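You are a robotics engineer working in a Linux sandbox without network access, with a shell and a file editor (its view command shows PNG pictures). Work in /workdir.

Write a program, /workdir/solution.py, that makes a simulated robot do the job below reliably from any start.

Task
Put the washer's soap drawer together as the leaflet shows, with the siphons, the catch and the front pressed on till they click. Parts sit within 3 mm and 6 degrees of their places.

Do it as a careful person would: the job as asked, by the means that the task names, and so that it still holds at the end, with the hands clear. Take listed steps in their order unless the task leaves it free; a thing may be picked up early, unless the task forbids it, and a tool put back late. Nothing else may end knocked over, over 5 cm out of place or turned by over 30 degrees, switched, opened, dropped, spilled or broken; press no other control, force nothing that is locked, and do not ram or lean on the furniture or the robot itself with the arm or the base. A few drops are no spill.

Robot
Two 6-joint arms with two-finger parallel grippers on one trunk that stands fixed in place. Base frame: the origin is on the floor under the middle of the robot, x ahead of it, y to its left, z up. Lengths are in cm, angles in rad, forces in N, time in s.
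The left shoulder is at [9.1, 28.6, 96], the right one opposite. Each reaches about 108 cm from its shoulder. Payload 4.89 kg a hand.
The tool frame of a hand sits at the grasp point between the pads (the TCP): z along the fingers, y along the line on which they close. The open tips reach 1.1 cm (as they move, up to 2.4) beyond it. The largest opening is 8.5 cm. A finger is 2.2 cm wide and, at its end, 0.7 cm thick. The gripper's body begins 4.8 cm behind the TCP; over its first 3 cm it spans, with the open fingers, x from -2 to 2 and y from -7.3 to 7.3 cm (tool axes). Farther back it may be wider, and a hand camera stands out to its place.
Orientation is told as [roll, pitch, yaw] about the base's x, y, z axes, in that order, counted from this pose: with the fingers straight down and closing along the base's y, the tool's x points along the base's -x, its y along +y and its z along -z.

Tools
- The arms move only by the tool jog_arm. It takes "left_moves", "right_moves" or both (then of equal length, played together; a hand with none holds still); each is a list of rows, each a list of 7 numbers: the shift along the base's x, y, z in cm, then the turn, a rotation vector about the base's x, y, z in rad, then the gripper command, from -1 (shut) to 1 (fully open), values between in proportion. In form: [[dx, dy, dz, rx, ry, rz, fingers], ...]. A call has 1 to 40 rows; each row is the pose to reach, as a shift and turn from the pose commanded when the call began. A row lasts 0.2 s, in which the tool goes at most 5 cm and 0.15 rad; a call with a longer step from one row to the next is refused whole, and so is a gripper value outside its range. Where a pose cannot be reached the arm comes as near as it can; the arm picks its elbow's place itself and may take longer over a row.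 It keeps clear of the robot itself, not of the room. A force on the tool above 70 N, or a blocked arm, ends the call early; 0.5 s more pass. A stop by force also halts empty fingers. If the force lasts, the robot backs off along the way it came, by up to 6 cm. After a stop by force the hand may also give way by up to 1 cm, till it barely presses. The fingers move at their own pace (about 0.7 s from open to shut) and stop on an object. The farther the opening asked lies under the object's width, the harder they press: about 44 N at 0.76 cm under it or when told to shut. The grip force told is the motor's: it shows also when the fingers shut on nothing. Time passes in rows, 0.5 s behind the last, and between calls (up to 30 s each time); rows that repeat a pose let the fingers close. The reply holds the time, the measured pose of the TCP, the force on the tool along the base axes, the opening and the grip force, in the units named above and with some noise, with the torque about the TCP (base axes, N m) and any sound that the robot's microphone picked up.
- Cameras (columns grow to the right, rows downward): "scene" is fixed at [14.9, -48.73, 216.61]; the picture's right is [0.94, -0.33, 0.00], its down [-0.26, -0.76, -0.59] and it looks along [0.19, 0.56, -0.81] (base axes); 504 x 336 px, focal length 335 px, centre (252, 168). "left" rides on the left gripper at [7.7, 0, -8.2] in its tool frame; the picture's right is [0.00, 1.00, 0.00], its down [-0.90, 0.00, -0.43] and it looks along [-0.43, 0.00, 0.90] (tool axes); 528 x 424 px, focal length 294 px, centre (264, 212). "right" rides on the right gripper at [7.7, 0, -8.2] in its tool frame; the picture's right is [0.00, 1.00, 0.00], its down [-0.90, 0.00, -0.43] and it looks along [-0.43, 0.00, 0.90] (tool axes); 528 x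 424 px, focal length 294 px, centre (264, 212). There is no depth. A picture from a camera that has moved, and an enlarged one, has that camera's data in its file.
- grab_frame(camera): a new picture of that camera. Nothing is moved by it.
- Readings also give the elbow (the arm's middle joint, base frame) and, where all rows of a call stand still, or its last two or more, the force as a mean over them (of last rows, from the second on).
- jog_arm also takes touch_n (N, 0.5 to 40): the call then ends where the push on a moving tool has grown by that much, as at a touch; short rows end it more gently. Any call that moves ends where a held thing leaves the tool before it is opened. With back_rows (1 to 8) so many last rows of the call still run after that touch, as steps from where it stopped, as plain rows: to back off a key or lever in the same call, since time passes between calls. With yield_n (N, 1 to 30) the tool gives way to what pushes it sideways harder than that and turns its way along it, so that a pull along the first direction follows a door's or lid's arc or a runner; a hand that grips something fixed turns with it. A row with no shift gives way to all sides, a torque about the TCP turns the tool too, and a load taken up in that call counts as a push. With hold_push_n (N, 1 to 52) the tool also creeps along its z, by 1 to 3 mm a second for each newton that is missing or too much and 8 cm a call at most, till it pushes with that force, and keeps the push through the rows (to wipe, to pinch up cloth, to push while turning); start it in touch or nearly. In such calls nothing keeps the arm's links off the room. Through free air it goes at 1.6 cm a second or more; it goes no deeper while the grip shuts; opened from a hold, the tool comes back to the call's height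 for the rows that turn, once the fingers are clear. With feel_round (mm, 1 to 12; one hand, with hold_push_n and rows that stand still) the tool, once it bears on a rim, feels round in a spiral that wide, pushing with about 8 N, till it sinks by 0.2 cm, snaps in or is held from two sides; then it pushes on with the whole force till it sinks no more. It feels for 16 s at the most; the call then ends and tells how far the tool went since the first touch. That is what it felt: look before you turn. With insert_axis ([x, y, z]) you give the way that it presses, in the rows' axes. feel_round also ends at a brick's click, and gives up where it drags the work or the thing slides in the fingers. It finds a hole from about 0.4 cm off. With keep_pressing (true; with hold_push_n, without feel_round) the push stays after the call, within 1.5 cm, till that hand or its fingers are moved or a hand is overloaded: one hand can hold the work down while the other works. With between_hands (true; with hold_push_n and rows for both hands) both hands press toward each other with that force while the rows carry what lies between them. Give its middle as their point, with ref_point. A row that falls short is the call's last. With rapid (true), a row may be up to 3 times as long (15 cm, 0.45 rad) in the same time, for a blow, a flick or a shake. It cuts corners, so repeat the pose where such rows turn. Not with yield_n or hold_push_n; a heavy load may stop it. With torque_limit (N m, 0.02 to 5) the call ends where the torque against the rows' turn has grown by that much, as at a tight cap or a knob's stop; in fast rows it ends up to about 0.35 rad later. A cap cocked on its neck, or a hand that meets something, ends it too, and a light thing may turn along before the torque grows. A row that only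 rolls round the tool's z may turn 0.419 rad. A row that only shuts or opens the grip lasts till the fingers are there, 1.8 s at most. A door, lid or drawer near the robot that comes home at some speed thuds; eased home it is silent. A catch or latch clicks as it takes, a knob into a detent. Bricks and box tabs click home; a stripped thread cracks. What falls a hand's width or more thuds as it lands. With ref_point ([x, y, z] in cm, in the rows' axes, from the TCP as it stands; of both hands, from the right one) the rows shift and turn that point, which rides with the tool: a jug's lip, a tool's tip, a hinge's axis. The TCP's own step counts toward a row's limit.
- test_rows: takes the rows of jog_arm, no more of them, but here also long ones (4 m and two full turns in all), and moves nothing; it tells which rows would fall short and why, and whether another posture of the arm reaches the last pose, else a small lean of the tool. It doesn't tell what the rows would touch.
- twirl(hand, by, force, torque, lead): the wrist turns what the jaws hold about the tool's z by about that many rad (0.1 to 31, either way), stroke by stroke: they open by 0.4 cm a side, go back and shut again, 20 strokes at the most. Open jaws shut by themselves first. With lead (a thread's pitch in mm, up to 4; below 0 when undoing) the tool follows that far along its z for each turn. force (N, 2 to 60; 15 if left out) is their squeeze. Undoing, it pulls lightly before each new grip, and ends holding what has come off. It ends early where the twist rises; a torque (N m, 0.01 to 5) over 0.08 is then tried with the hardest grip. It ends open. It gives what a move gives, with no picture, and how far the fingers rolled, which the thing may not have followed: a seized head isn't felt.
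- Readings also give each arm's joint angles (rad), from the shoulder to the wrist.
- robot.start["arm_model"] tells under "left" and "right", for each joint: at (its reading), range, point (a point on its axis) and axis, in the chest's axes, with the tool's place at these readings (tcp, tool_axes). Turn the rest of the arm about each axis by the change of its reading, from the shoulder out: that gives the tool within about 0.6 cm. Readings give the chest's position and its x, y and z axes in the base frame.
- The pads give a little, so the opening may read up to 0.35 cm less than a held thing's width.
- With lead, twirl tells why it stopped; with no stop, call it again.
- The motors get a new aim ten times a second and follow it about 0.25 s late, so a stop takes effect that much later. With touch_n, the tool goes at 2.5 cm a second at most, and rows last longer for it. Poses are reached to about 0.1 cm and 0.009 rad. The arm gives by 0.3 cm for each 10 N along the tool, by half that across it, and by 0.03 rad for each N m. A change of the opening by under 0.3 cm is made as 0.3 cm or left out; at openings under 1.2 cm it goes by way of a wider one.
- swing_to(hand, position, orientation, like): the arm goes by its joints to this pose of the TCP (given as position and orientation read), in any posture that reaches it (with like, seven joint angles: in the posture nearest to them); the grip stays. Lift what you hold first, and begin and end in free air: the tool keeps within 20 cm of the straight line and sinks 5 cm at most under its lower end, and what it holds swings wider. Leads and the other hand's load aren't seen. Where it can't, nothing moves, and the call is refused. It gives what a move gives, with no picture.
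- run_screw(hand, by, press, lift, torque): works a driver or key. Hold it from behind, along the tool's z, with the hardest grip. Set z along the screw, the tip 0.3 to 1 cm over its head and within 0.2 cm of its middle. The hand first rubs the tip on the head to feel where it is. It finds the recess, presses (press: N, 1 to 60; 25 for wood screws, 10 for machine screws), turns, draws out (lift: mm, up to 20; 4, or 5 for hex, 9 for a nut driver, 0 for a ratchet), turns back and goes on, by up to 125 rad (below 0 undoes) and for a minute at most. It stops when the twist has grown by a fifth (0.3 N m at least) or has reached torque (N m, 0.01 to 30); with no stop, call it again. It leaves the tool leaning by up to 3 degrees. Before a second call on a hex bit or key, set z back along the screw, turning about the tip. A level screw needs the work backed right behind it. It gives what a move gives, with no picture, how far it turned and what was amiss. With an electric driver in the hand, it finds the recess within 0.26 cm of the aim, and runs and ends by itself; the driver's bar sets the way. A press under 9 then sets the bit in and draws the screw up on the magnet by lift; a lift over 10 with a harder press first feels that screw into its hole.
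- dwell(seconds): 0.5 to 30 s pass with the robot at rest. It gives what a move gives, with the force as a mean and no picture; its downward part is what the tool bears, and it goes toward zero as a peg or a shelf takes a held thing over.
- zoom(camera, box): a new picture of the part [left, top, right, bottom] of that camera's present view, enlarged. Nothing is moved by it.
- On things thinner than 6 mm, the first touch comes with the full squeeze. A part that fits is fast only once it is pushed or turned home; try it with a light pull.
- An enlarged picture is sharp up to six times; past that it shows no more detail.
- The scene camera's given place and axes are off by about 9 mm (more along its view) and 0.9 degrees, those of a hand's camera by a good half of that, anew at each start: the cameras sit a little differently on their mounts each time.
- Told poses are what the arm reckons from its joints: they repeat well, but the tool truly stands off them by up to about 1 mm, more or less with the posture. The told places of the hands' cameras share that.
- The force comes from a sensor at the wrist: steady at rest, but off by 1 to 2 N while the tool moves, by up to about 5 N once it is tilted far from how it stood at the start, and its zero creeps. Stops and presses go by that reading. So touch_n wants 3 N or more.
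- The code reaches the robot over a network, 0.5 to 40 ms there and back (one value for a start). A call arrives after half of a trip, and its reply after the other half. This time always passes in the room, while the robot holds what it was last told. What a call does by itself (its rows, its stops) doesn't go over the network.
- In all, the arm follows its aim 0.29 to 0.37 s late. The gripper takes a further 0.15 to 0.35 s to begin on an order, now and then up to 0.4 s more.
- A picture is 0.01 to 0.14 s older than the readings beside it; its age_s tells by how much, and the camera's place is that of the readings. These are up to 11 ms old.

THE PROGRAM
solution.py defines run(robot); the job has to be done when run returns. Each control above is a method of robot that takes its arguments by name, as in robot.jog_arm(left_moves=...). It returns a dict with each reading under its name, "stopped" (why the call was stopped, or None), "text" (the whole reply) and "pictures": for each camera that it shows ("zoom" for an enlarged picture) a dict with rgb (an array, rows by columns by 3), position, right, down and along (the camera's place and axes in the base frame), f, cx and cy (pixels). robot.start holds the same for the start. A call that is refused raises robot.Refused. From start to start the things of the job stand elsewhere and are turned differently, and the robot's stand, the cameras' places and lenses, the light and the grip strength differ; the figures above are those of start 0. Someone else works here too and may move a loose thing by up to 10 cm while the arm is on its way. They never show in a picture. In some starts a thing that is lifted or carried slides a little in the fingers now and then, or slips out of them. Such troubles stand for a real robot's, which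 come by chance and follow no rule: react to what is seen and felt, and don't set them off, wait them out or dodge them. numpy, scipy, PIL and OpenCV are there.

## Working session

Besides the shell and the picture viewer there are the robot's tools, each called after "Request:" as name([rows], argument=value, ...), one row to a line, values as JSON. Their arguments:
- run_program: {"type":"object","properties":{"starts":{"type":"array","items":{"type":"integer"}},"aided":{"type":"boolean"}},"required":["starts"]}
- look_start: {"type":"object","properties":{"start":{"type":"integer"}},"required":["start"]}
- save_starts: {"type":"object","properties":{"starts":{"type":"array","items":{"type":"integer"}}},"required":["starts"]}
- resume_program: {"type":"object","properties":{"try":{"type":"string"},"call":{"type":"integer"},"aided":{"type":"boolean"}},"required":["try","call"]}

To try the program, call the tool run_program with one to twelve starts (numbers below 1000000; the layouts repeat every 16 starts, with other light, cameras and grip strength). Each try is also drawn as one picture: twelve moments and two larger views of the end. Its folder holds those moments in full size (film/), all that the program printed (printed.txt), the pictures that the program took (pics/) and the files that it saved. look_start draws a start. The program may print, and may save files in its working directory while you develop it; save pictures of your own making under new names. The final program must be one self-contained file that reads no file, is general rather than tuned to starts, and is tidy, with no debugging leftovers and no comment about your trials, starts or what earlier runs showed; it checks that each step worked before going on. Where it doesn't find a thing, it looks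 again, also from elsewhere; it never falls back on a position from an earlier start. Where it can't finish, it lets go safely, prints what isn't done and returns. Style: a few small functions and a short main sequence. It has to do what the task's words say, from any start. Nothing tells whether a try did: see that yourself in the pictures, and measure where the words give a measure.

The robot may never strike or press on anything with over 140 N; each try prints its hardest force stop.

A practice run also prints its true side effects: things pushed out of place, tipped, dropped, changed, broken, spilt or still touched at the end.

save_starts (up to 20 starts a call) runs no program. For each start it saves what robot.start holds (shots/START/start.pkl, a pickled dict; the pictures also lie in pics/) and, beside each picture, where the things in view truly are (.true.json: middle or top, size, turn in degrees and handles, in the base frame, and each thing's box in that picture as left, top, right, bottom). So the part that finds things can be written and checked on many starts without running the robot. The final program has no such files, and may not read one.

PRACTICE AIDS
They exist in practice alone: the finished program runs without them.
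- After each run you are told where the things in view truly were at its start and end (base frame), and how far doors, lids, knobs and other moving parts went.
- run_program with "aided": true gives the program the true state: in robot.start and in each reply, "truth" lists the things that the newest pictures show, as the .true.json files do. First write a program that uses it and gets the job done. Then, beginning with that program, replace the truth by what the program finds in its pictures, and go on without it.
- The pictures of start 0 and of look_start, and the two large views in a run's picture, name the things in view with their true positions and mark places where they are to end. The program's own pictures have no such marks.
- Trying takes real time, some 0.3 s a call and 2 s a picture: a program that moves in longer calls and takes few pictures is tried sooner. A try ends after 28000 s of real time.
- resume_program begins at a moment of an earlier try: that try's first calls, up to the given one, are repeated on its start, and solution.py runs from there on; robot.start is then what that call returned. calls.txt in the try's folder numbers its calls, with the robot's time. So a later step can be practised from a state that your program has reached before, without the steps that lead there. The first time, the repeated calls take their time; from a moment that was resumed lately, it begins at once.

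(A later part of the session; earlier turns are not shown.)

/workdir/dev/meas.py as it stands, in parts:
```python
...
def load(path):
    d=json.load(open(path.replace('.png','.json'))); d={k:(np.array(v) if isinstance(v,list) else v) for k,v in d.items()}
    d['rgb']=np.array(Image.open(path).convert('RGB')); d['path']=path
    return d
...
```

View /tmp/m.png

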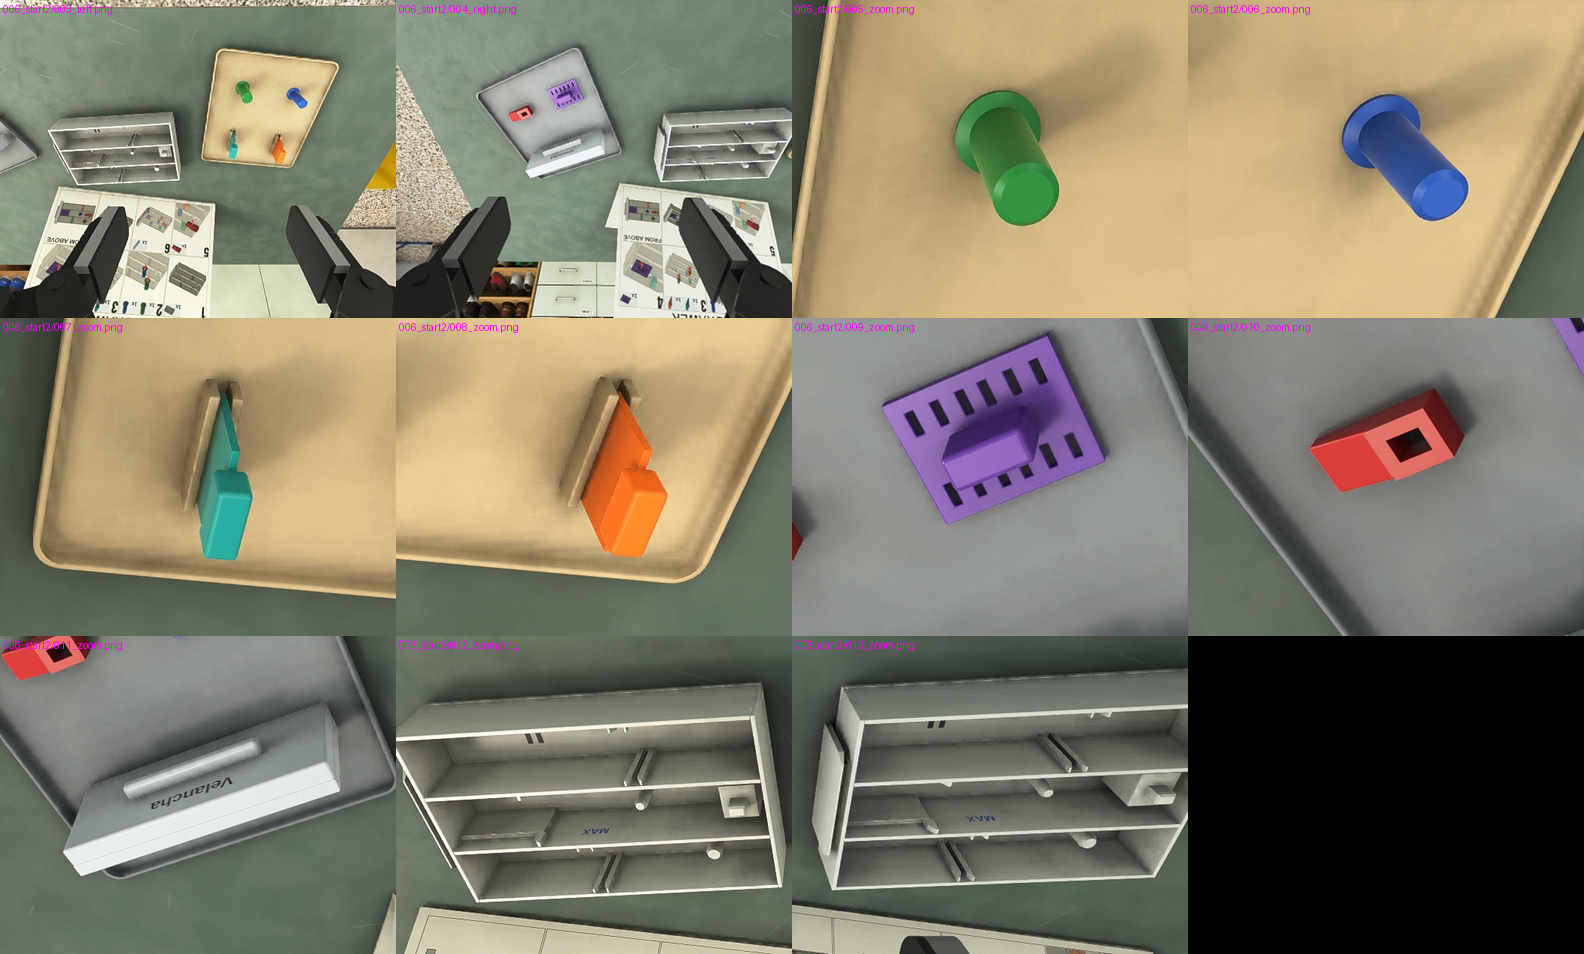

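```bash
cd /workdir; python3 - <<'E'
import pickle,numpy as np
for s in range(16):
    st=pickle.load(open(f'shots/{s}/start.pkl','rb'))
    import json,glob
    T={}
    for f in glob.glob(f'shots/{s}/pics/*.true.json'):
        d=json.load(open(f))
        for t in (d if isinstance(d,list) else d.get('things',d)):
            T[t['name']]=t
    if s==1: print(T['dispenser drawer tub']); print(T['release catch'])
    print(s,' '.join(f"{k.split()[-1][:3]}({v['centre'][0]:.0f},{v['centre'][1]:.0f})" for k,v in T.items() if 'centre' in v and 'tray' not in k and 'leaf' not in k))
L=pickle.load(open('runs/008_start4/log.pkl','rb'))
print(L[3][3]); print({k:v for k,v in L[3][2].items() if k!='rgb'})
E
```

```text
0 tub(91,6) gat(95,50) baf(95,40) gri(85,-18) sip(84,50) sip(84,40) cat(85,-29) fro(95,-24)
{'name': 'dispenser drawer tub', 'centre': [80.1, -8.5, 76.5], 'size': [24.8, 14.7, 5.1], 'yaw': -83.0, 'tilt': 0, 'foot_top_z': [74.0, 79.1], 'box': [0, 211, 159, 318]}
{'name': 'release catch', 'centre': [69.1, -46.3, 75.2], 'size': [4.8, 1.9, 1.6], 'yaw': -88.0, 'tilt': 0, 'foot_top_z': [74.4, 76.0]}
1 tub(80,-8) gat(80,28) baf(76,19) gri(69,-36) sip(70,33) sip(66,24) cat(69,-46) fro(79,-41)
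2 tub(78,4) gat(78,38) baf(77,29) gri(68,-28) sip(66,40) sip(65,30) cat(72,-37) fro(79,-28)
3 tub(76,0) gat(74,42) baf(78,32) gri(70,-24) sip(64,37) sip(68,28) cat(70,-34) fro(80,-29)
4 tub(74,-8) gat(74,26) baf(76,16) gri(64,-42) sip(62,23) sip(64,13) cat(63,-52) fro(74,-48)
5 tub(90,4) gat(88,39) baf(87,29) gri(80,-23) sip(76,40) sip(75,30) cat(80,-33) fro(90,-29)
6 tub(78,1) gat(82,39) baf(76,31) gri(70,-22) sip(72,45) sip(66,37) cat(69,-33) fro(80,-29)
7 tub(86,-4) gat(88,35) baf(91,25) gri(79,-36) sip(77,32) sip(80,22) cat(81,-46) fro(90,-40)
8 tub(80,4) gat(83,38) baf(79,28) gri(69,-24) sip(72,42) sip(69,32) cat(68,-34) fro(78,-29)
9 tub(84,3) gat(83,41) baf(85,31) gri(73,-22) sip(72,38) sip(74,28) cat(73,-32) fro(83,-27)
10 tub(74,2) gat(73,40) baf(69,31) gri(65,-23) sip(63,45) sip(58,36) cat(63,-33) fro(74,-30)
11 tub(78,-9) gat(80,29) baf(79,19) gri(69,-42) sip(69,30) sip(68,20) cat(70,-52) fro(79,-46)
12 tub(75,-7) gat(81,34) baf(79,24) gri(69,-38) sip(69,36) sip(68,26) cat(72,-47) fro(80,-39)
13 tub(74,4) gat(77,44) baf(74,34) gri(65,-23) sip(66,47) sip(64,38) cat(64,-33) fro(75,-28)
14 tub(88,-1) gat(93,36) baf(92,26) gri(82,-28) sip(82,37) sip(80,28) cat(80,-38) fro(91,-35)
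15 tub(84,-4) gat(84,40) baf(87,30) gri(74,-32) sip(73,36) sip(76,26) cat(78,-41) fro(85,-32)
{'stopped': None, 'time': 13.3, 'left_position': [55.01, 45.0, 107.97], 'left_orientation': [0.0, 0.0, 0.0], 'left_ft_force': [0.2, -0.4, 0.2], 'left_mean force': [0.24, -0.26, 0.21], 'left_torque': [0.04, 0.04, 0.01], 'left_grip_width': 8.52, 'left_grip_force': 0.0, 'left_joint angles': [-0.337, -0.035, 0.0, 1.766, 1.731, 1.571, -0.337], 'left_elbow': [4.89, 40.9, 138.49], 'right_position': [68.91, -15.78, 94.9], 'right_orientation': [0.4, -0.002, -0.004], 'right_ft_force': [0.3, -0.9, 1.4], 'right_mean force': [0.32, -1.06, 1.34], 'right_torque': [0.02, 0.04, 0.03], 'right_grip_width': 8.52, 'right_grip_force': 0.0, 'right_joint angles': [0.054, 0.45, 0.0, 1.578, 2.053, 1.171, 0.061], 'right_elbow': [24.41, -40.29, 134.3], "right joints allow a turn about the tool's z of": [2.967, -2.967], 'chest position': [-0.0, -0.01, 96.0], 'chest axes': [[1.0, 0.0, 0.0], [0.0, 1.0, 0.0], [0.0, 0.0, 1.0]]}
{'position': array([ 61.21, -18.91, 102.37]), 'right': array([0.0011, 0.9209, 0.3899]), 'down': array([ 0.9015, -0.1696,  0.3981]), 'along': array([ 0.4328,  0.3511, -0.8303]), 'f': 440.3, 'cx': 264.0, 'cy': 212.7, 'age_s': 0.034}
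```

```bash
cd /workdir; cat > solution.py <<'E'
import numpy as np, pickle
from scipy.spatial.transform import Rotation as Rot
DOWN = np.diag([-1.0, 1.0, -1.0])
def rz(a): return Rot.from_rotvec([0,0,a]).as_matrix()
LOG=open('log.txt','w')
class Arm:
    def __init__(s, robot, side):
        s.robot, s.side, s.g = robot, side, 1.0
        s.note(robot.start)
    def note(s,r):
        s.r=r; s.p=np.array(r[s.side+'_position'],float); s.R=Rot.from_euler('xyz',r[s.side+'_orientation']).as_matrix()
    def move(s,p=None,R=None,g=None,step=4.0,tag='',n=None,still=False,**kw):
        d=np.zeros(3) if p is None else np.array(p,float)-s.p
        rv=np.zeros(3) if R is None else Rot.from_matrix(R@s.R.T).as_rotvec()
        if g is not None: s.g=g
        n=n or max(1,int(np.ceil(max(np.linalg.norm(d)/step,np.linalg.norm(rv)/.13))))
        rows=[[*map(float,d*k/n),*map(float,rv*k/n),float(s.g)] for k in range(1,n+1)]
        r=s.robot.jog_arm(**{s.side+'_moves':rows},**kw); s.note(r)
        first=[l for l in r['text'].split('\n') if not l.startswith(('left_','right_','chest','time','left j','right j'))]
        print(s.side[0],tag,r['time'],s.p,'F',r[s.side+'_ft_force'],'T',r[s.side+'_torque'],'w',r[s.side+'_grip_width'],r[s.side+'_grip_force'],r['stopped'],first,[k for k in r if 'sound' in k or 'heard' in k],file=LOG,flush=True)
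        return r
def cmd(w): return float(np.clip(w/4.26-1,-1,1))
def wrap(a,c,period):
    return (a-c+period/2)%period-period/2+c
def run(robot):
    L,Rt=Arm(robot,'left'),Arm(robot,'right')
    T={t['name']:t for t in robot.start['truth']}
    def refresh():
        r=robot.grab_frame(camera='scene')
        for t in r['truth']: T[t['name']]=t
    def tub():
        t=T['dispenser drawer tub']; a=np.radians(t['yaw']); return np.array([*t['centre'][:2],74.])-rz(a)@[.4,0,0],a
    # name, arm, grasp point in part xy (from bbox centre), tip height above part bottom, width, tool yaw in part, target xy in tub, seat z
    plan=[('green siphon',L,(0,0),3.4,1.9,None,(-7,4.8),.4),('blue siphon',L,(0,0),3.4,1.6,None,(-2.5,0),.4),
          ('teal baffle',L,(0,0),4.7,2.8,0,(2,4.8),.4),('orange gate',L,(0,0),4.7,2.8,0,(-3,-4.8),.4),
          ('softener grille',Rt,(0,0),1.0,1.2,np.pi,(8.7,0),3.5),('release catch',Rt,(-1.28,0),.3,1.9,np.pi,(-9.7,0),3.7),
          ('drawer front',Rt,(-.48,0),5.2,2.15,np.pi/2,(12+1.55-.475,0),0)]
    for name,A,off,tipz,w,ty,tgt,seat in plan:
        B=Rt if A is L else L
        B.move([50,45 if B is L else -45,105],np.eye(3))
        refresh()
        t=T[name]; a=np.radians(t['yaw']); print(name,t,file=LOG)
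        c=np.array([*t['centre'][:2],74.4])+rz(a)@[*off,0]
        tip=1.1+np.sqrt(5.75**2-(w/2-.55)**2)-4.4
        yaw=0 if ty is None else a+ty
        if name=='drawer front': yaw=wrap(yaw,-1.57,np.pi)
        else: yaw=wrap(yaw,0,2*np.pi)
        A.move([c[0],c[1],100],np.eye(3),g=cmd(w+2.5),tag='go')
        A.move(c+[0,0,14],rz(yaw),tag='over')
        robot.grab_frame(camera=A.side); refresh(); print(T[name],file=LOG)
        A.move(c+[0,0,tipz+tip+3],rz(yaw),tag='near')
        A.move(c+[0,0,tipz+tip],rz(yaw),step=1,tag='down',touch_n=8)
        A.move(g=-1,tag='shut')
        robot.grab_frame(camera=A.side)
        A.move(A.p+[0,0,12],step=2,tag='lift')
        robot.grab_frame(camera=A.side); refresh()
        o,b=tub()
        yaw2=0 if ty is None else wrap(yaw+(b-a),0,2*np.pi)
        d=o+rz(b)@[*tgt,0]
        A.move(d+[0,0,14+tipz+tip],rz(yaw2),tag='carry')
        A.move(d+[0,0,5.6+tipz+tip],rz(yaw2),tag='hover')
        A.move(d+[0,0,5.6+tipz+tip],rz(yaw2),tag='hover')
        robot.grab_frame(camera=A.side); robot.zoom(camera=A.side,box=[176,170,352,311])
        print('goal z',74+seat+tipz+tip,file=LOG)
        A.move(d+[0,0,seat+tipz+tip-.5],step=.3,tag='insert',touch_n=6)
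        robot.grab_frame(camera=A.side)
        for f in (12,12,12):
            if abs(A.r[A.side+'_ft_force'][2])>42: break
            A.move(A.p+[0,0,-1],step=.1,tag='press',touch_n=f)
        robot.grab_frame(camera=A.side)
        A.move(A.p+[0,0,1.2],step=.2,tag='relax',n=1) if 0 else None
        A.move(g=cmd(w+.8),tag='open')
        A.move(A.p+[0,0,12],step=2,tag='up')
        robot.grab_frame(camera=A.side); refresh(); print(T[name],T['dispenser drawer tub'],file=LOG)
E
```

```text
(no output)
```

Request:
run_program(starts=[3], aided=true)

```text
start 3: the program ran to its end; ended at 226 s after 196 calls; force stops 0; side effects: none; picture: runs/009_start3/film.png
truly, at the start (base frame, cm): dispenser drawer tub middle [76.4, 0.1, 76.5], turned -71.0 degrees; orange gate middle [74.0, 41.6, 77.3], turned -65.0 degrees; teal baffle middle [78.1, 32.5, 77.3], turned -65.0 degrees; softener grille middle [70.2, -23.9, 75.7], turned -89.0 degrees; blue siphon middle [63.5, 36.8, 77.1], turned -65.0 degrees; green siphon middle [67.7, 27.7, 77.1], turned -65.0 degrees; release catch middle [70.4, -34.2, 75.2], turned -89.0 degrees; drawer front middle [80.3, -28.7, 77.8], turned -179.0 degrees; siphon tray middle [70.6, 34.6, 74.9], turned -65.0 degrees; drawer front tray middle [75.3, -28.8, 74.7], turned -89.0 degrees
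truly, at the end (base frame, cm): dispenser drawer tub middle [76.6, 0.1, 76.5], turned -71.0 degrees; orange gate middle [71.0, 1.7, 77.3], turned -71.0 degrees; teal baffle middle [81.6, 0.1, 77.3], turned -71.0 degrees; softener grille middle [79.2, -7.9, 78.9], turned -71.0 degrees; blue siphon middle [75.7, 2.8, 77.2], turned -66.0 degrees; green siphon middle [78.7, 8.6, 77.2], turned -66.0 degrees; release catch middle [73.7, 8.4, 78.7], turned -71.0 degrees; drawer front middle [80.9, -12.4, 77.4], turned -71.0 degrees; drawer front tray middle [75.3, -28.8, 74.7], turned -89.0 degrees; drawer leaflet middle [103.7, 5.5, 87.3], turned -100.0 degrees; siphon tray middle [70.6, 34.6, 74.9], turned -65.0 degrees
```

```bash
cd /workdir; cut -c1-260 runs/009_start3/log.txt | grep -v -E "^(l|r) +[0-9]" | sed "s/'box.*//" | head -130
```

```text
green siphon {'name': 'green siphon', 'centre': [67.7, 27.7, 77.1], 'size': [2.7, 2.7, 5.4], 'yaw': -65.0, 'tilt': 0, 'foot_top_z': [74.4, 79.8]}
l go 3.8 [ 67.72  27.68 100.01] F [0.1, 0.3, -0.3] T [-0.06, 0.01, 0.0] w 4.44 0.1 None [] []
l over 5.0 [67.66 27.71 88.34] F [-0.4, 0.0, 0.2] T [-0.01, -0.04, 0.0] w 4.44 0.1 None [] []
{'name': 'green siphon', 'centre': [67.7, 27.7, 77.1], 'size': [2.7, 2.7, 5.4], 'yaw': -65.0, 'tilt': 0, 'foot_top_z': [74.4, 79.8]}
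l near 6.1 [67.7  27.69 83.29] F [-0.5, 0.1, 0.2] T [-0.01, -0.06, 0.0] w 4.44 0.1 None [] []
l down 8.0 [67.77 27.71 80.28] F [0.4, 0.0, -0.6] T [0.01, 0.05, 0.01] w 4.44 0.0 None [] []
l shut 10.0 [67.77 27.71 80.29] F [0.1, 0.3, -0.4] T [-0.05, 0.01, 0.0] w 1.89 43.4 None [] []
l lift 11.9 [67.75 27.69 92.29] F [0.1, -0.1, -0.8] T [0.02, 0.0, 0.0] w 1.89 44.2 None [] []
l carry 13.9 [78.54  8.62 93.76] F [-0.3, 0.1, -0.4] T [0.01, -0.03, 0.02] w 1.89 43.7 None [] []
l hover 15.2 [78.45  8.74 85.51] F [0.2, 0.0, -0.4] T [0.01, 0.03, -0.01] w 1.89 44.0 None [] []
l hover 16.0 [78.59  8.69 85.39] F [0.5, -0.2, -0.2] T [0.02, 0.07, 0.0] w 1.89 43.9 None [] []
goal z 80.23607008325388
l insert 20.5 [78.57  8.63 80.41] F [-0.2, 0.0, 1.2] T [-0.02, -0.01, 0.0] w 1.89 43.1 stopped in row 19 (left hand): the force on the tool changed by as much as was asked; the commanded pose now lies on the row's line, as far along as the tool got ["stopped i
l press 22.8 [78.58  8.63 80.41] F [0.6, -0.1, 0.9] T [0.01, 0.08, -0.01] w 1.89 43.8 stopped in row 9 (left hand): the force on the tool changed by as much as was asked; the commanded pose now lies on the row's line, as far along as the tool got ["stopped in 
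l press 24.9 [78.58  8.62 80.41] F [0.4, 0.1, 1.0] T [-0.01, 0.08, 0.0] w 1.89 43.6 stopped in row 8 (left hand): the force on the tool changed by as much as was asked; the commanded pose now lies on the row's line, as far along as the tool got ["stopped in ro
l press 27.0 [78.58  8.62 80.41] F [0.0, 0.2, 1.1] T [-0.01, 0.02, 0.0] w 1.89 43.5 stopped in row 8 (left hand): the force on the tool changed by as much as was asked; the commanded pose now lies on the row's line, as far along as the tool got ["stopped in ro
l open 28.3 [78.58  8.62 80.4 ] F [-0.2, 0.2, -0.1] T [-0.01, -0.01, 0.01] w 2.73 0.0 None [] []
l up 30.2 [78.5   8.62 92.31] F [0.5, 0.5, -0.7] T [-0.07, 0.08, 0.0] w 2.73 0.1 None [] []
{'name': 'green siphon', 'centre': [78.5, 8.7, 77.2], 'size': [2.7, 2.7, 5.4], 'yaw': -65.0, 'tilt': 0, 'foot_top_z': [74.5, 79.9]} {'name': 'dispenser drawer tub', 'centre': [76.4, 0.1, 76.5], 'size': [24.8, 14.7, 5.1], 'yaw': -71.0, 'tilt': 0, 'foot_top_z': 
blue siphon {'name': 'blue siphon', 'centre': [63.5, 36.8, 77.1], 'size': [2.4, 2.4, 5.4], 'yaw': -65.0, 'tilt': 0, 'foot_top_z': [74.4, 79.8]}
l go 33.7 [ 63.48  36.8  100.  ] F [0.1, -0.1, -0.4] T [0.02, 0.02, 0.0] w 4.13 0.0 None [] []
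l over 35.0 [63.53 36.79 88.47] F [-0.1, 0.5, 0.2] T [-0.07, -0.01, 0.0] w 4.13 0.1 None [] []
{'name': 'blue siphon', 'centre': [63.5, 36.8, 77.1], 'size': [2.4, 2.4, 5.4], 'yaw': -65.0, 'tilt': 0, 'foot_top_z': [74.4, 79.8]}
l near 36.1 [63.51 36.79 83.18] F [0.2, 0.0, 0.5] T [0.01, 0.05, 0.01] w 4.13 0.0 None [] []
l down 37.9 [63.52 36.83 80.3 ] F [0.3, 0.0, 0.3] T [0.0, 0.04, 0.0] w 4.13 0.1 None [] []
l shut 39.9 [63.52 36.83 80.3 ] F [0.2, 0.3, 0.3] T [-0.03, 0.04, 0.01] w 1.61 43.8 None [] []
l lift 41.8 [63.46 36.82 92.23] F [0.3, 0.6, -1.1] T [-0.07, 0.05, 0.01] w 1.61 43.7 None [] []
l carry 44.5 [75.46  2.77 93.83] F [-0.6, 0.6, -0.6] T [-0.09, -0.06, -0.01] w 1.61 43.9 None [] []
l hover 45.8 [75.48  2.9  85.42] F [0.7, 0.3, 0.2] T [-0.04, 0.11, 0.0] w 1.61 43.1 None [] []
l hover 46.6 [75.49  2.9  85.45] F [0.6, 0.0, 0.1] T [0.01, 0.09, 0.01] w 1.61 43.4 None [] []
goal z 80.24456264653804
l insert 51.3 [75.46  2.82 80.4 ] F [0.0, 0.0, 1.2] T [0.01, 0.06, 0.01] w 1.61 44.0 stopped in row 20 (left hand): the force on the tool changed by as much as was asked; the commanded pose now lies on the row's line, as far along as the tool got ["stopped in 
l press 53.5 [75.48  2.81 80.4 ] F [0.1, 0.2, 0.6] T [-0.02, 0.03, 0.01] w 1.61 43.9 stopped in row 8 (left hand): the force on the tool changed by as much as was asked; the commanded pose now lies on the row's line, as far along as the tool got ["stopped in r
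l press 55.5 [75.48  2.8  80.4 ] F [0.3, -0.3, 1.0] T [0.03, 0.06, 0.0] w 1.61 43.8 stopped in row 8 (left hand): the force on the tool changed by as much as was asked; the commanded pose now lies on the row's line, as far along as the tool got ["stopped in ro
l press 57.6 [75.48  2.79 80.4 ] F [0.1, 0.1, 1.5] T [-0.01, 0.06, 0.01] w 1.61 44.0 stopped in row 8 (left hand): the force on the tool changed by as much as was asked; the commanded pose now lies on the row's line, as far along as the tool got ["stopped in r
l open 58.9 [75.48  2.8  80.39] F [0.2, -0.1, -0.1] T [0.01, 0.04, 0.01] w 2.45 0.0 None [] []
l up 60.8 [75.44  2.81 92.35] F [0.4, 0.9, -0.3] T [-0.12, 0.06, -0.01] w 2.45 0.0 None [] []
{'name': 'blue siphon', 'centre': [75.5, 2.8, 77.2], 'size': [2.4, 2.4, 5.4], 'yaw': -65.0, 'tilt': 0, 'foot_top_z': [74.5, 79.9]} {'name': 'dispenser drawer tub', 'centre': [76.4, 0.1, 76.5], 'size': [24.8, 14.7, 5.1], 'yaw': -71.0, 'tilt': 0, 'foot_top_z': [
teal baffle {'name': 'teal baffle', 'centre': [78.1, 32.5, 77.3], 'size': [1.2, 4.4, 5.8], 'yaw': -65.0, 'tilt': 0, 'foot_top_z': [74.4, 80.2]}
l go 64.0 [ 78.07  32.54 100.  ] F [-0.3, -0.7, -1.1] T [0.1, -0.05, 0.0] w 5.32 0.1 None [] []
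l over 66.4 [78.13 32.46 88.41] F [0.2, -0.3, -0.7] T [0.05, 0.04, 0.01] w 5.32 0.0 None [] []
{'name': 'teal baffle', 'centre': [78.1, 32.5, 77.3], 'size': [1.2, 4.4, 5.8], 'yaw': -65.0, 'tilt': 0, 'foot_top_z': [74.4, 80.2]}
l near 67.3 [78.11 32.44 84.53] F [0.4, -0.2, -0.1] T [0.04, 0.07, 0.02] w 5.32 0.0 None [] []
l down 69.2 [78.13 32.56 81.45] F [-0.1, 0.4, 0.0] T [-0.05, 0.0, 0.02] w 5.32 0.0 None [] []
l shut 70.6 [78.13 32.55 81.45] F [0.1, 0.5, 0.0] T [-0.05, 0.02, 0.02] w 2.8 43.7 None [] []
l lift 72.5 [78.11 32.55 93.47] F [0.0, -0.2, -0.7] T [0.03, 0.01, 0.0] w 2.8 43.9 None [] []
l carry 75.9 [81.52  0.24 95.07] F [0.3, -0.1, -0.1] T [0.02, 0.05, 0.0] w 2.8 43.7 None [] []
l hover 78.0 [8.136e+01 7.000e-02 8.669e+01] F [0.1, 0.6, -0.5] T [-0.07, 0.02, 0.01] w 2.8 43.7 None [] []
l hover 78.8 [81.5   0.11 86.66] F [0.1, 0.4, -0.1] T [-0.05, 0.02, 0.01] w 2.8 44.2 None [] []
goal z 81.48682688324519
l insert 83.6 [81.54  0.15 81.45] F [-0.3, -0.2, 0.6] T [0.03, -0.01, 0.01] w 2.8 44.1 stopped in row 19 (left hand): the force on the tool changed by as much as was asked; the commanded pose now lies on the row's line, as far along as the tool got ["stopped i
l press 85.8 [81.5   0.16 81.45] F [0.5, 0.2, 0.6] T [-0.03, 0.06, 0.01] w 2.8 44.1 stopped in row 8 (left hand): the force on the tool changed by as much as was asked; the commanded pose now lies on the row's line, as far along as the tool got ["stopped in ro
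l press 88.0 [81.5   0.15 81.45] F [0.1, 0.2, 0.7] T [-0.01, -0.03, 0.01] w 2.8 44.0 stopped in row 8 (left hand): the force on the tool changed by as much as was asked; the commanded pose now lies on the row's line, as far along as the tool got ["stopped in r
l press 90.2 [81.5   0.13 81.45] F [0.0, 0.2, 0.7] T [-0.01, -0.01, 0.01] w 2.8 43.9 stopped in row 8 (left hand): the force on the tool changed by as much as was asked; the commanded pose now lies on the row's line, as far along as the tool got ["stopped in r
l open 91.5 [81.5   0.13 81.45] F [0.2, -0.2, 0.0] T [0.03, 0.02, 0.0] w 3.67 0.0 None [] []
l up 93.3 [81.38  0.17 93.38] F [0.3, 0.2, -1.1] T [-0.02, 0.05, 0.0] w 3.67 0.0 None [] []
{'name': 'teal baffle', 'centre': [81.5, 0.1, 77.3], 'size': [1.2, 4.4, 5.8], 'yaw': -71.0, 'tilt': 0, 'foot_top_z': [74.4, 80.2]} {'name': 'dispenser drawer tub', 'centre': [76.5, 0.1, 76.5], 'size': [24.8, 14.7, 5.1], 'yaw': -71.0, 'tilt': 0, 'foot_top_z': [
orange gate {'name': 'orange gate', 'centre': [74.0, 41.6, 77.3], 'size': [1.2, 4.4, 5.8], 'yaw': -65.0, 'tilt': 0, 'foot_top_z': [74.4, 80.2]}
l go 97.2 [ 74.05  41.66 100.05] F [0.6, -0.4, -0.6] T [0.08, 0.07, 0.0] w 5.28 0.0 None [] []
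l over 99.7 [74.04 41.5  88.36] F [0.2, -0.1, -0.3] T [0.01, 0.04, 0.01] w 5.28 0.1 None [] []
{'name': 'orange gate', 'centre': [74.0, 41.6, 77.3], 'size': [1.2, 4.4, 5.8], 'yaw': -65.0, 'tilt': 0, 'foot_top_z': [74.4, 80.2]}
l near 100.6 [73.99 41.63 84.58] F [-0.2, 0.2, -0.2] T [-0.04, -0.03, 0.02] w 5.28 0.0 None [] []
l down 102.5 [73.98 41.64 81.42] F [-0.1, 0.0, -0.4] T [0.0, -0.01, 0.0] w 5.28 0.1 None [] []
l shut 104.1 [73.98 41.64 81.42] F [0.2, 0.2, -0.2] T [-0.02, 0.03, 0.0] w 2.8 43.9 None [] []
l lift 106.0 [73.96 41.64 93.44] F [-0.1, -0.1, -0.7] T [0.02, -0.02, -0.02] w 2.8 44.1 None [] []
l carry 108.9 [70.87  1.69 95.07] F [0.5, 0.0, -0.6] T [-0.01, 0.09, 0.01] w 2.8 43.8 None [] []
l hover 110.2 [70.81  1.78 86.72] F [0.5, -0.3, -0.5] T [0.04, 0.07, 0.0] w 2.8 43.5 None [] []
l hover 111.0 [70.86  1.8  86.68] F [0.2, 0.3, -1.0] T [-0.05, 0.02, 0.0] w 2.8 43.7 None [] []
goal z 81.48682688324519
l insert 115.7 [70.92  1.73 81.43] F [-0.1, 0.0, 0.4] T [-0.01, -0.02, 0.02] w 2.8 43.5 stopped in row 19 (left hand): the force on the tool changed by as much as was asked; the commanded pose now lies on the row's line, as far along as the tool got ["stopped 
l press 117.8 [70.92  1.73 81.43] F [-0.8, 0.3, 1.8] T [-0.03, -0.01, 0.02] w 2.8 44.1 stopped in row 8 (left hand): the force on the tool changed by as much as was asked; the commanded pose now lies on the row's line, as far along as the tool got ["stopped in
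l press 119.9 [70.92  1.73 81.43] F [-0.9, 0.2, 2.1] T [-0.02, 0.0, 0.03] w 2.8 43.9 stopped in row 8 (left hand): the force on the tool changed by as much as was asked; the commanded pose now lies on the row's line, as far along as the tool got ["stopped in r
l press 121.9 [70.92  1.73 81.43] F [-0.5, 0.1, 1.3] T [0.01, -0.01, 0.02] w 2.8 44.1 stopped in row 7 (left hand): the force on the tool changed by as much as was asked; the commanded pose now lies on the row's line, as far along as the tool got ["stopped in 
l open 123.2 [70.92  1.73 81.42] F [-0.3, 0.0, 0.4] T [0.01, -0.03, 0.01] w 3.67 0.1 None [] []
l up 125.1 [70.9   1.74 93.32] F [0.4, 0.3, -0.3] T [-0.04, 0.06, 0.0] w 3.67 0.0 None [] []
{'name': 'orange gate', 'centre': [70.9, 1.7, 77.3], 'size': [1.2, 4.4, 5.8], 'yaw': -71.0, 'tilt': 0, 'foot_top_z': [74.4, 80.2]} {'name': 'dispenser drawer tub', 'centre': [76.5, 0.1, 76.5], 'size': [24.8, 14.7, 5.1], 'yaw': -71.0, 'tilt': 0, 'foot_top_z': [
softener grille {'name': 'softener grille', 'centre': [70.2, -23.9, 75.7], 'size': [5.9, 4.4, 2.6], 'yaw': -89.0, 'tilt': 0, 'foot_top_z': [74.4, 77.0]}
r go 131.5 [ 70.19 -23.96 100.02] F [-0.1, -0.2, 0.0] T [0.02, -0.02, 0.01] w 3.71 0.1 None [] []
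r over 134.8 [ 70.17 -23.9   88.42] F [-0.1, 0.1, 0.1] T [-0.02, -0.02, 0.01] w 3.71 0.0 None [] []
{'name': 'softener grille', 'centre': [70.2, -23.9, 75.7], 'size': [5.9, 4.4, 2.6], 'yaw': -89.0, 'tilt': 0, 'foot_top_z': [74.4, 77.0]}
r near 135.9 [ 70.25 -23.93  80.87] F [0.3, 0.1, 0.5] T [-0.01, 0.03, 0.0] w 3.71 0.0 None [] []
r down 138.6 [ 70.23 -23.81  77.83] F [0.0, -0.1, 0.4] T [0.02, -0.01, 0.0] w 3.71 0.1 None [] []
r shut 140.1 [ 70.22 -23.82  77.83] F [0.0, 0.0, 0.4] T [0.0, -0.01, 0.01] w 1.19 43.5 None [] []
r lift 141.9 [ 70.18 -23.84  89.83] F [-0.2, -0.1, -0.3] T [0.02, -0.05, -0.01] w 1.19 43.6 None [] []
r carry 143.6 [79.13 -7.7  91.46] F [-0.4, -0.6, 0.5] T [0.09, -0.08, 0.0] w 1.19 43.6 None [] []
r hover 144.9 [79.34 -7.78 83.03] F [-0.6, -0.6, 0.7] T [0.06, -0.1, -0.01] w 1.19 44.1 None [] []
r hover 145.7 [79.14 -7.7  83.01] F [-0.2, 0.0, 0.1] T [0.0, -0.05, 0.0] w 1.19 44.6 None [] []
goal z 80.94978260458602
r insert 148.3 [79.27 -7.75 81.04] F [-0.7, -0.4, 1.1] T [0.05, -0.11, 0.01] w 1.19 43.5 stopped in row 9 (right hand): the force on the tool changed by as much as was asked; the commanded pose now lies on the row's line, as far along as the tool got ["stopped
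r press 150.4 [79.28 -7.76 81.04] F [-0.9, 0.2, 1.8] T [-0.02, -0.09, 0.01] w 1.19 44.1 stopped in row 8 (right hand): the force on the tool changed by as much as was asked; the commanded pose now lies on the row's line, as far along as the tool got ["stopped 
r press 152.6 [79.29 -7.76 81.04] F [-0.8, -0.2, 1.9] T [0.01, -0.11, 0.01] w 1.19 43.7 stopped in row 8 (right hand): the force on the tool changed by as much as was asked; the commanded pose now lies on the row's line, as far along as the tool got ["stopped 
r press 154.8 [79.25 -7.73 81.04] F [-0.2, -0.1, 1.6] T [0.04, -0.02, 0.0] w 1.19 43.6 stopped in row 8 (right hand): the force on the tool changed by as much as was asked; the commanded pose now lies on the row's line, as far along as the tool got ["stopped i
r open 156.1 [79.22 -7.82 81.03] F [0.3, 0.1, 0.6] T [-0.03, 0.04, -0.01] w 1.96 0.0 None [] []
r up 158.0 [79.15 -7.81 93.01] F [-0.2, 0.2, 0.3] T [-0.04, -0.05, -0.01] w 1.96 0.1 None [] []
{'name': 'softener grille', 'centre': [79.2, -7.9, 78.9], 'size': [5.9, 4.4, 2.6], 'yaw': -71.0, 'tilt': 0, 'foot_top_z': [77.6, 80.2]} {'name': 'dispenser drawer tub', 'centre': [76.6, 0.0, 76.5], 'size': [24.8, 14.7, 5.1], 'yaw': -71.0, 'tilt': 0, 'foot_top_
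release catch {'name': 'release catch', 'centre': [70.4, -34.2, 75.2], 'size': [4.8, 1.9, 1.6], 'yaw': -89.0, 'tilt': 0, 'foot_top_z': [74.4, 76.0]}
r go 162.6 [ 70.39 -32.94  99.99] F [0.1, -0.1, 0.0] T [0.0, 0.01, 0.0] w 4.38 0.0 None [] []
r over 165.8 [ 70.43 -32.87  88.38] F [0.0, 0.2, 0.7] T [-0.02, -0.01, 0.0] w 4.38 0.1 None [] []
{'name': 'release catch', 'centre': [70.4, -34.2, 75.2], 'size': [4.8, 1.9, 1.6], 'yaw': -89.0, 'tilt': 0, 'foot_top_z': [74.4, 76.0]}
r near 167.1 [ 70.38 -32.91  80.2 ] F [-0.2, 0.3, 0.4] T [-0.06, -0.04, 0.0] w 4.38 0.1 None [] []
r down 169.0 [ 70.37 -32.91  77.11] F [-0.1, 0.0, 0.1] T [-0.01, -0.02, 0.03] w 4.38 0.0 None [] []
r shut 170.6 [ 70.37 -32.91  77.11] F [-0.1, -0.1, 0.3] T [0.01, -0.02, 0.02] w 1.89 43.9 None [] []
r lift 172.5 [ 70.38 -32.91  89.11] F [-0.1, 0.2, -0.1] T [-0.06, -0.03, -0.01] w 1.89 43.4 None [] []
r carry 175.6 [73.21  9.54 90.74] F [0.2, 0.0, 0.1] T [-0.01, 0.01, 0.01] w 1.89 44.3 None [] []
r hover 176.8 [73.43  9.55 82.35] F [-0.1, 0.2, 0.1] T [-0.04, -0.03, 0.01] w 1.89 43.7 None [] []
r hover 177.7 [73.27  9.51 82.35] F [0.0, -0.3, 0.2] T [0.03, -0.02, 0.0] w 1.89 43.7 None [] []
goal z 80.43607008325387
r insert 179.9 [73.33  9.59 80.62] F [-0.6, 0.6, 0.8] T [-0.12, -0.07, 0.0] w 1.89 44.0 stopped in row 8 (right hand): the force on the tool changed by as much as was asked; the commanded pose now lies on the row's line, as far along as the tool got ["stopped 
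r press 182.2 [73.36  9.58 80.62] F [0.0, -0.1, 2.0] T [-0.05, 0.0, -0.01] w 1.89 43.7 stopped in row 9 (right hand): the force on the tool changed by as much as was asked; the commanded pose now lies on the row's line, as far along as the tool got ["stopped i
r press 184.4 [73.36  9.58 80.62] F [-0.1, -0.1, 1.9] T [-0.03, -0.01, -0.01] w 1.89 44.2 stopped in row 8 (right hand): the force on the tool changed by as much as was asked; the commanded pose now lies on the row's line, as far along as the tool got ["stoppe
r press 186.8 [73.37  9.56 80.62] F [-0.3, -0.3, 2.5] T [-0.05, -0.05, -0.01] w 1.89 43.8 stopped in row 9 (right hand): the force on the tool changed by as much as was asked; the commanded pose now lies on the row's line, as far along as the tool got ["stoppe
r open 189.1 [73.35  9.56 80.65] F [-0.2, 0.1, 3.1] T [-0.04, -0.07, 0.0] w 2.73 0.0 None [] []
r up 190.9 [73.3   9.54 92.63] F [0.5, 0.2, 0.3] T [-0.04, 0.07, 0.0] w 2.73 0.0 None [] []
{'name': 'release catch', 'centre': [73.7, 8.4, 78.7], 'size': [4.8, 1.9, 1.6], 'yaw': -71.0, 'tilt': 0, 'foot_top_z': [77.9, 79.5]} {'name': 'dispenser drawer tub', 'centre': [76.6, 0.0, 76.5], 'size': [24.8, 14.7, 5.1], 'yaw': -71.0, 'tilt': 0, 'foot_top_z':
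drawer front {'name': 'drawer front', 'centre': [80.3, -28.7, 77.8], 'size': [3.1, 17.0, 6.8], 'yaw': -179.0, 'tilt': 0, 'foot_top_z': [74.4, 81.2]}
r go 195.7 [ 80.77 -28.66  99.99] F [0.1, 0.0, 0.2] T [-0.02, 0.01, 0.0] w 4.65 0.1 None [] []
r over 198.8 [ 80.79 -28.7   88.38] F [-0.1, 0.0, 0.7] T [-0.01, 0.0, 0.0] w 4.65 0.1 None [] []
{'name': 'drawer front', 'centre': [80.3, -28.7, 77.8], 'size': [3.1, 17.0, 6.8], 'yaw': -179.0, 'tilt': 0, 'foot_top_z': [74.4, 81.2]}
r near 199.7 [ 80.81 -28.69  85.05] F [0.1, -0.3, 0.1] T [0.05, -0.01, 0.01] w 4.65 0.0 None [] []
r down 201.5 [ 80.77 -28.7   81.97] F [-0.4, -0.4, 0.4] T [0.05, -0.07, 0.02] w 4.65 0.1 None [] []
r shut 203.6 [ 80.77 -28.7   81.94] F [-0.7, -0.4, 0.5] T [-0.1, -0.1, -0.01] w 2.13 44.0 None [] []
r lift 205.5 [ 80.77 -28.7   94.02] F [0.1, -0.1, -1.4] T [-0.01, -0.02, -0.01] w 2.13 44.0 None [] []
r carry 209.2 [ 80.75 -11.98  95.56] F [0.1, -0.6, -1.0] T [0.08, -0.01, 0.01] w 2.13 43.3 None [] []
r hover 210.4 [ 80.74 -11.95  87.23] F [0.1, 0.2, -0.6] T [-0.02, -0.01, 0.01] w 2.13 43.9 None [] []
r hover 211.3 [ 80.74 -11.95  87.25] F [0.1, 0.2, -0.3] T [-0.02, -0.02, 0.01] w 2.13 43.1 None [] []
goal z 81.62598244845371
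r insert 216.2 [ 80.71 -12.02  81.7 ] F [-0.2, 0.0, 0.8] T [-0.02, 0.01, 0.01] w 2.13 44.1 stopped in row 21 (right hand): the force on the tool changed by as much as was asked; the commanded pose now lies on the row's line, as far along as the tool got ["stop
r press 218.6 [ 80.75 -12.03  81.57] F [-0.7, -0.9, -1.0] T [0.0, -0.05, 0.08] w 2.13 44.4 stopped in row 9 (right hand): the force on the tool changed by as much as was asked; the commanded pose now lies on the row's line, as far along as the tool got ['heard
r press 220.8 [ 80.7  -12.    81.57] F [-0.6, -0.2, 1.2] T [0.01, -0.06, 0.01] w 2.13 43.7 stopped in row 9 (right hand): the force on the tool changed by as much as was asked; the commanded pose now lies on the row's line, as far along as the tool got ["stopp
r press 223.0 [ 80.7  -12.    81.57] F [-0.4, 0.0, 1.2] T [0.0, -0.05, 0.03] w 2.13 43.8 stopped in row 8 (right hand): the force on the tool changed by as much as was asked; the commanded pose now lies on the row's line, as far along as the tool got ["stopped
```

View /workdir/runs/009_start3/film.png

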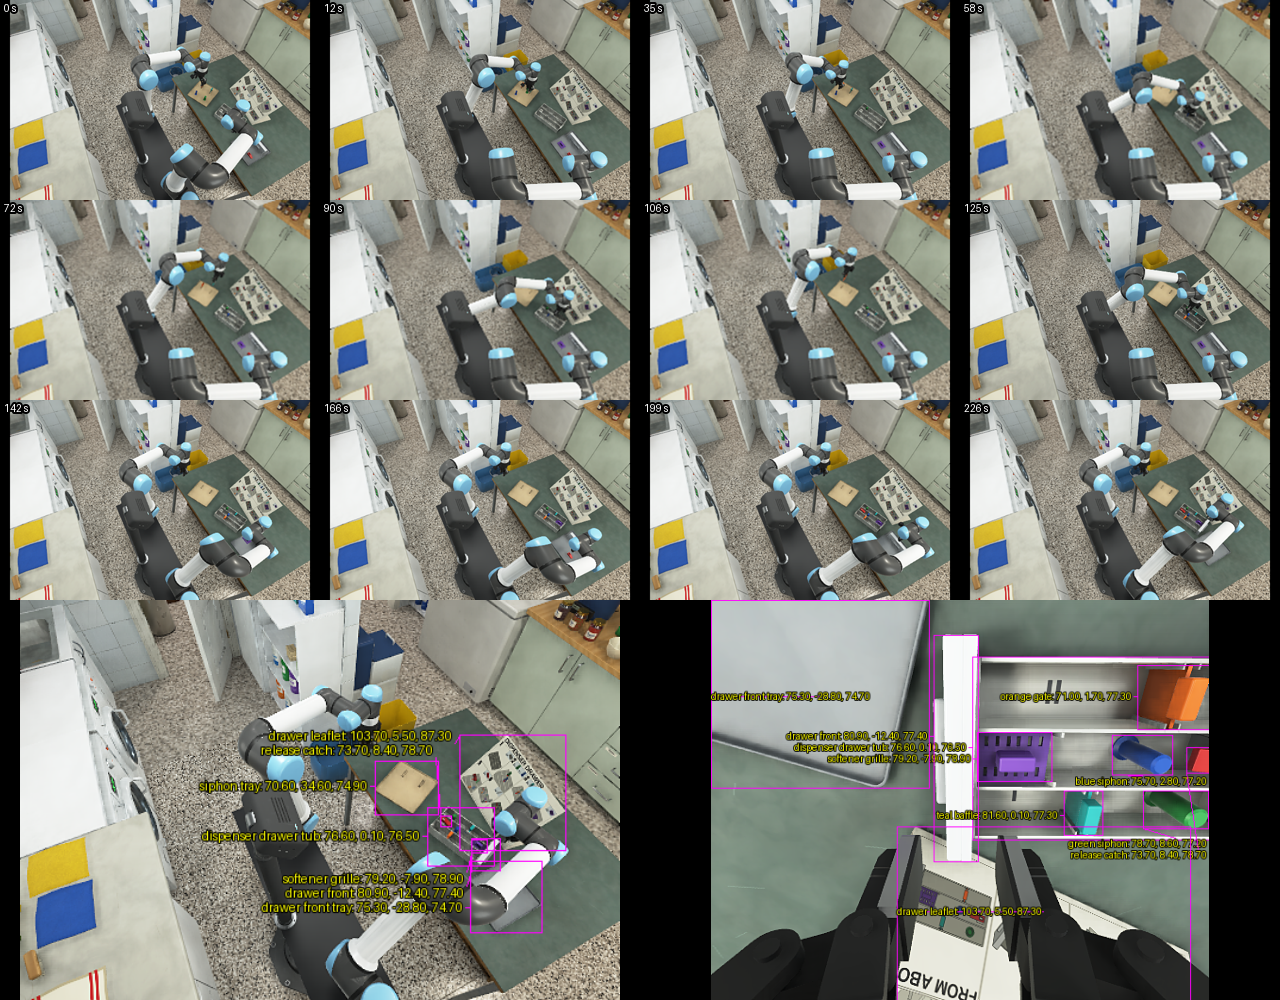

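```bash
cd /workdir; grep -n "heard" runs/009_start3/log.txt | cut -c250-700; tail -3 runs/009_start3/log.txt | cut -c1-400; head -30 runs/009_start3/calls.txt | cut -c1-150; python3 - <<'E'
s=open('/workdir/solution.py').read()
s=s.replace("""        for f in (12,12,12):
            if abs(A.r[A.side+'_ft_force'][2])>42: break
            A.move(A.p+[0,0,-1],step=.1,tag='press',touch_n=f)
""","""        for f in ((8,16,24,32,40,50) if name.split()[1] in('siphon','catch','front') else (5,)):
            r=A.move(n=5,tag='press%d'%f,hold_push_n=f)
            if 'heard' in r['text']: break
""")
s=s.replace("first,[k for k in r if 'sound' in k or 'heard' in k]","[l for l in first if not l.startswith('stopped')],{k:r[k] for k in r if 'sound' in k or 'heard' in k}").replace("r['stopped'],","(r['stopped'] or '')[:70],")
s=s.replace("[t['name']]=t\n    def tub","[t['name']]=t\n    def tub")
open('/workdir/solution.py','w').write(s)
E
```

```text
ool got ['heard: snap', "stopped in row 9 (right hand): the force on the tool changed by as much as was asked; the commanded pose now lies on the row's line, as far along as the tool got"] ['heard']
r open 224.3 [ 80.7  -12.    81.57] F [-0.6, 0.3, 0.3] T [-0.03, -0.1, 0.01] w 2.97 0.0 None [] []
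r up 226.2 [ 80.7  -12.03  93.57] F [-0.4, -0.6, -0.6] T [0.08, -0.08, -0.02] w 2.97 0.1 None [] []
{'name': 'drawer front', 'centre': [80.9, -12.4, 77.4], 'size': [3.1, 17.0, 6.8], 'yaw': -71.0, 'tilt': 0, 'foot_top_z': [74.0, 80.8]} {'name': 'dispenser drawer tub', 'centre': [76.6, 0.1, 76.5], 'size': [24.8, 14.7, 5.1], 'yaw': -71.0, 'tilt': 0, 'foot_top_z': [74.0, 79.1]}
1 2.5 s jog_arm
2 2.5 s grab_frame
3 3.8 s jog_arm
4 5.0 s jog_arm
5 5.0 s grab_frame
6 5.1 s grab_frame
7 6.1 s jog_arm
8 8.0 s jog_arm
9 10.0 s jog_arm
10 10.1 s grab_frame
11 11.9 s jog_arm
12 11.9 s grab_frame
13 12.0 s grab_frame
14 13.9 s jog_arm
15 15.2 s jog_arm
16 16.0 s jog_arm
17 16.0 s grab_frame
18 16.1 s zoom
19 20.5 s jog_arm
20 20.5 s grab_frame
21 22.8 s jog_arm
22 24.9 s jog_arm
23 27.0 s jog_arm
24 27.1 s grab_frame
25 28.3 s jog_arm
26 30.2 s jog_arm
27 30.2 s grab_frame
28 30.2 s grab_frame
29 31.1 s jog_arm
30 31.1 s grab_frame
```

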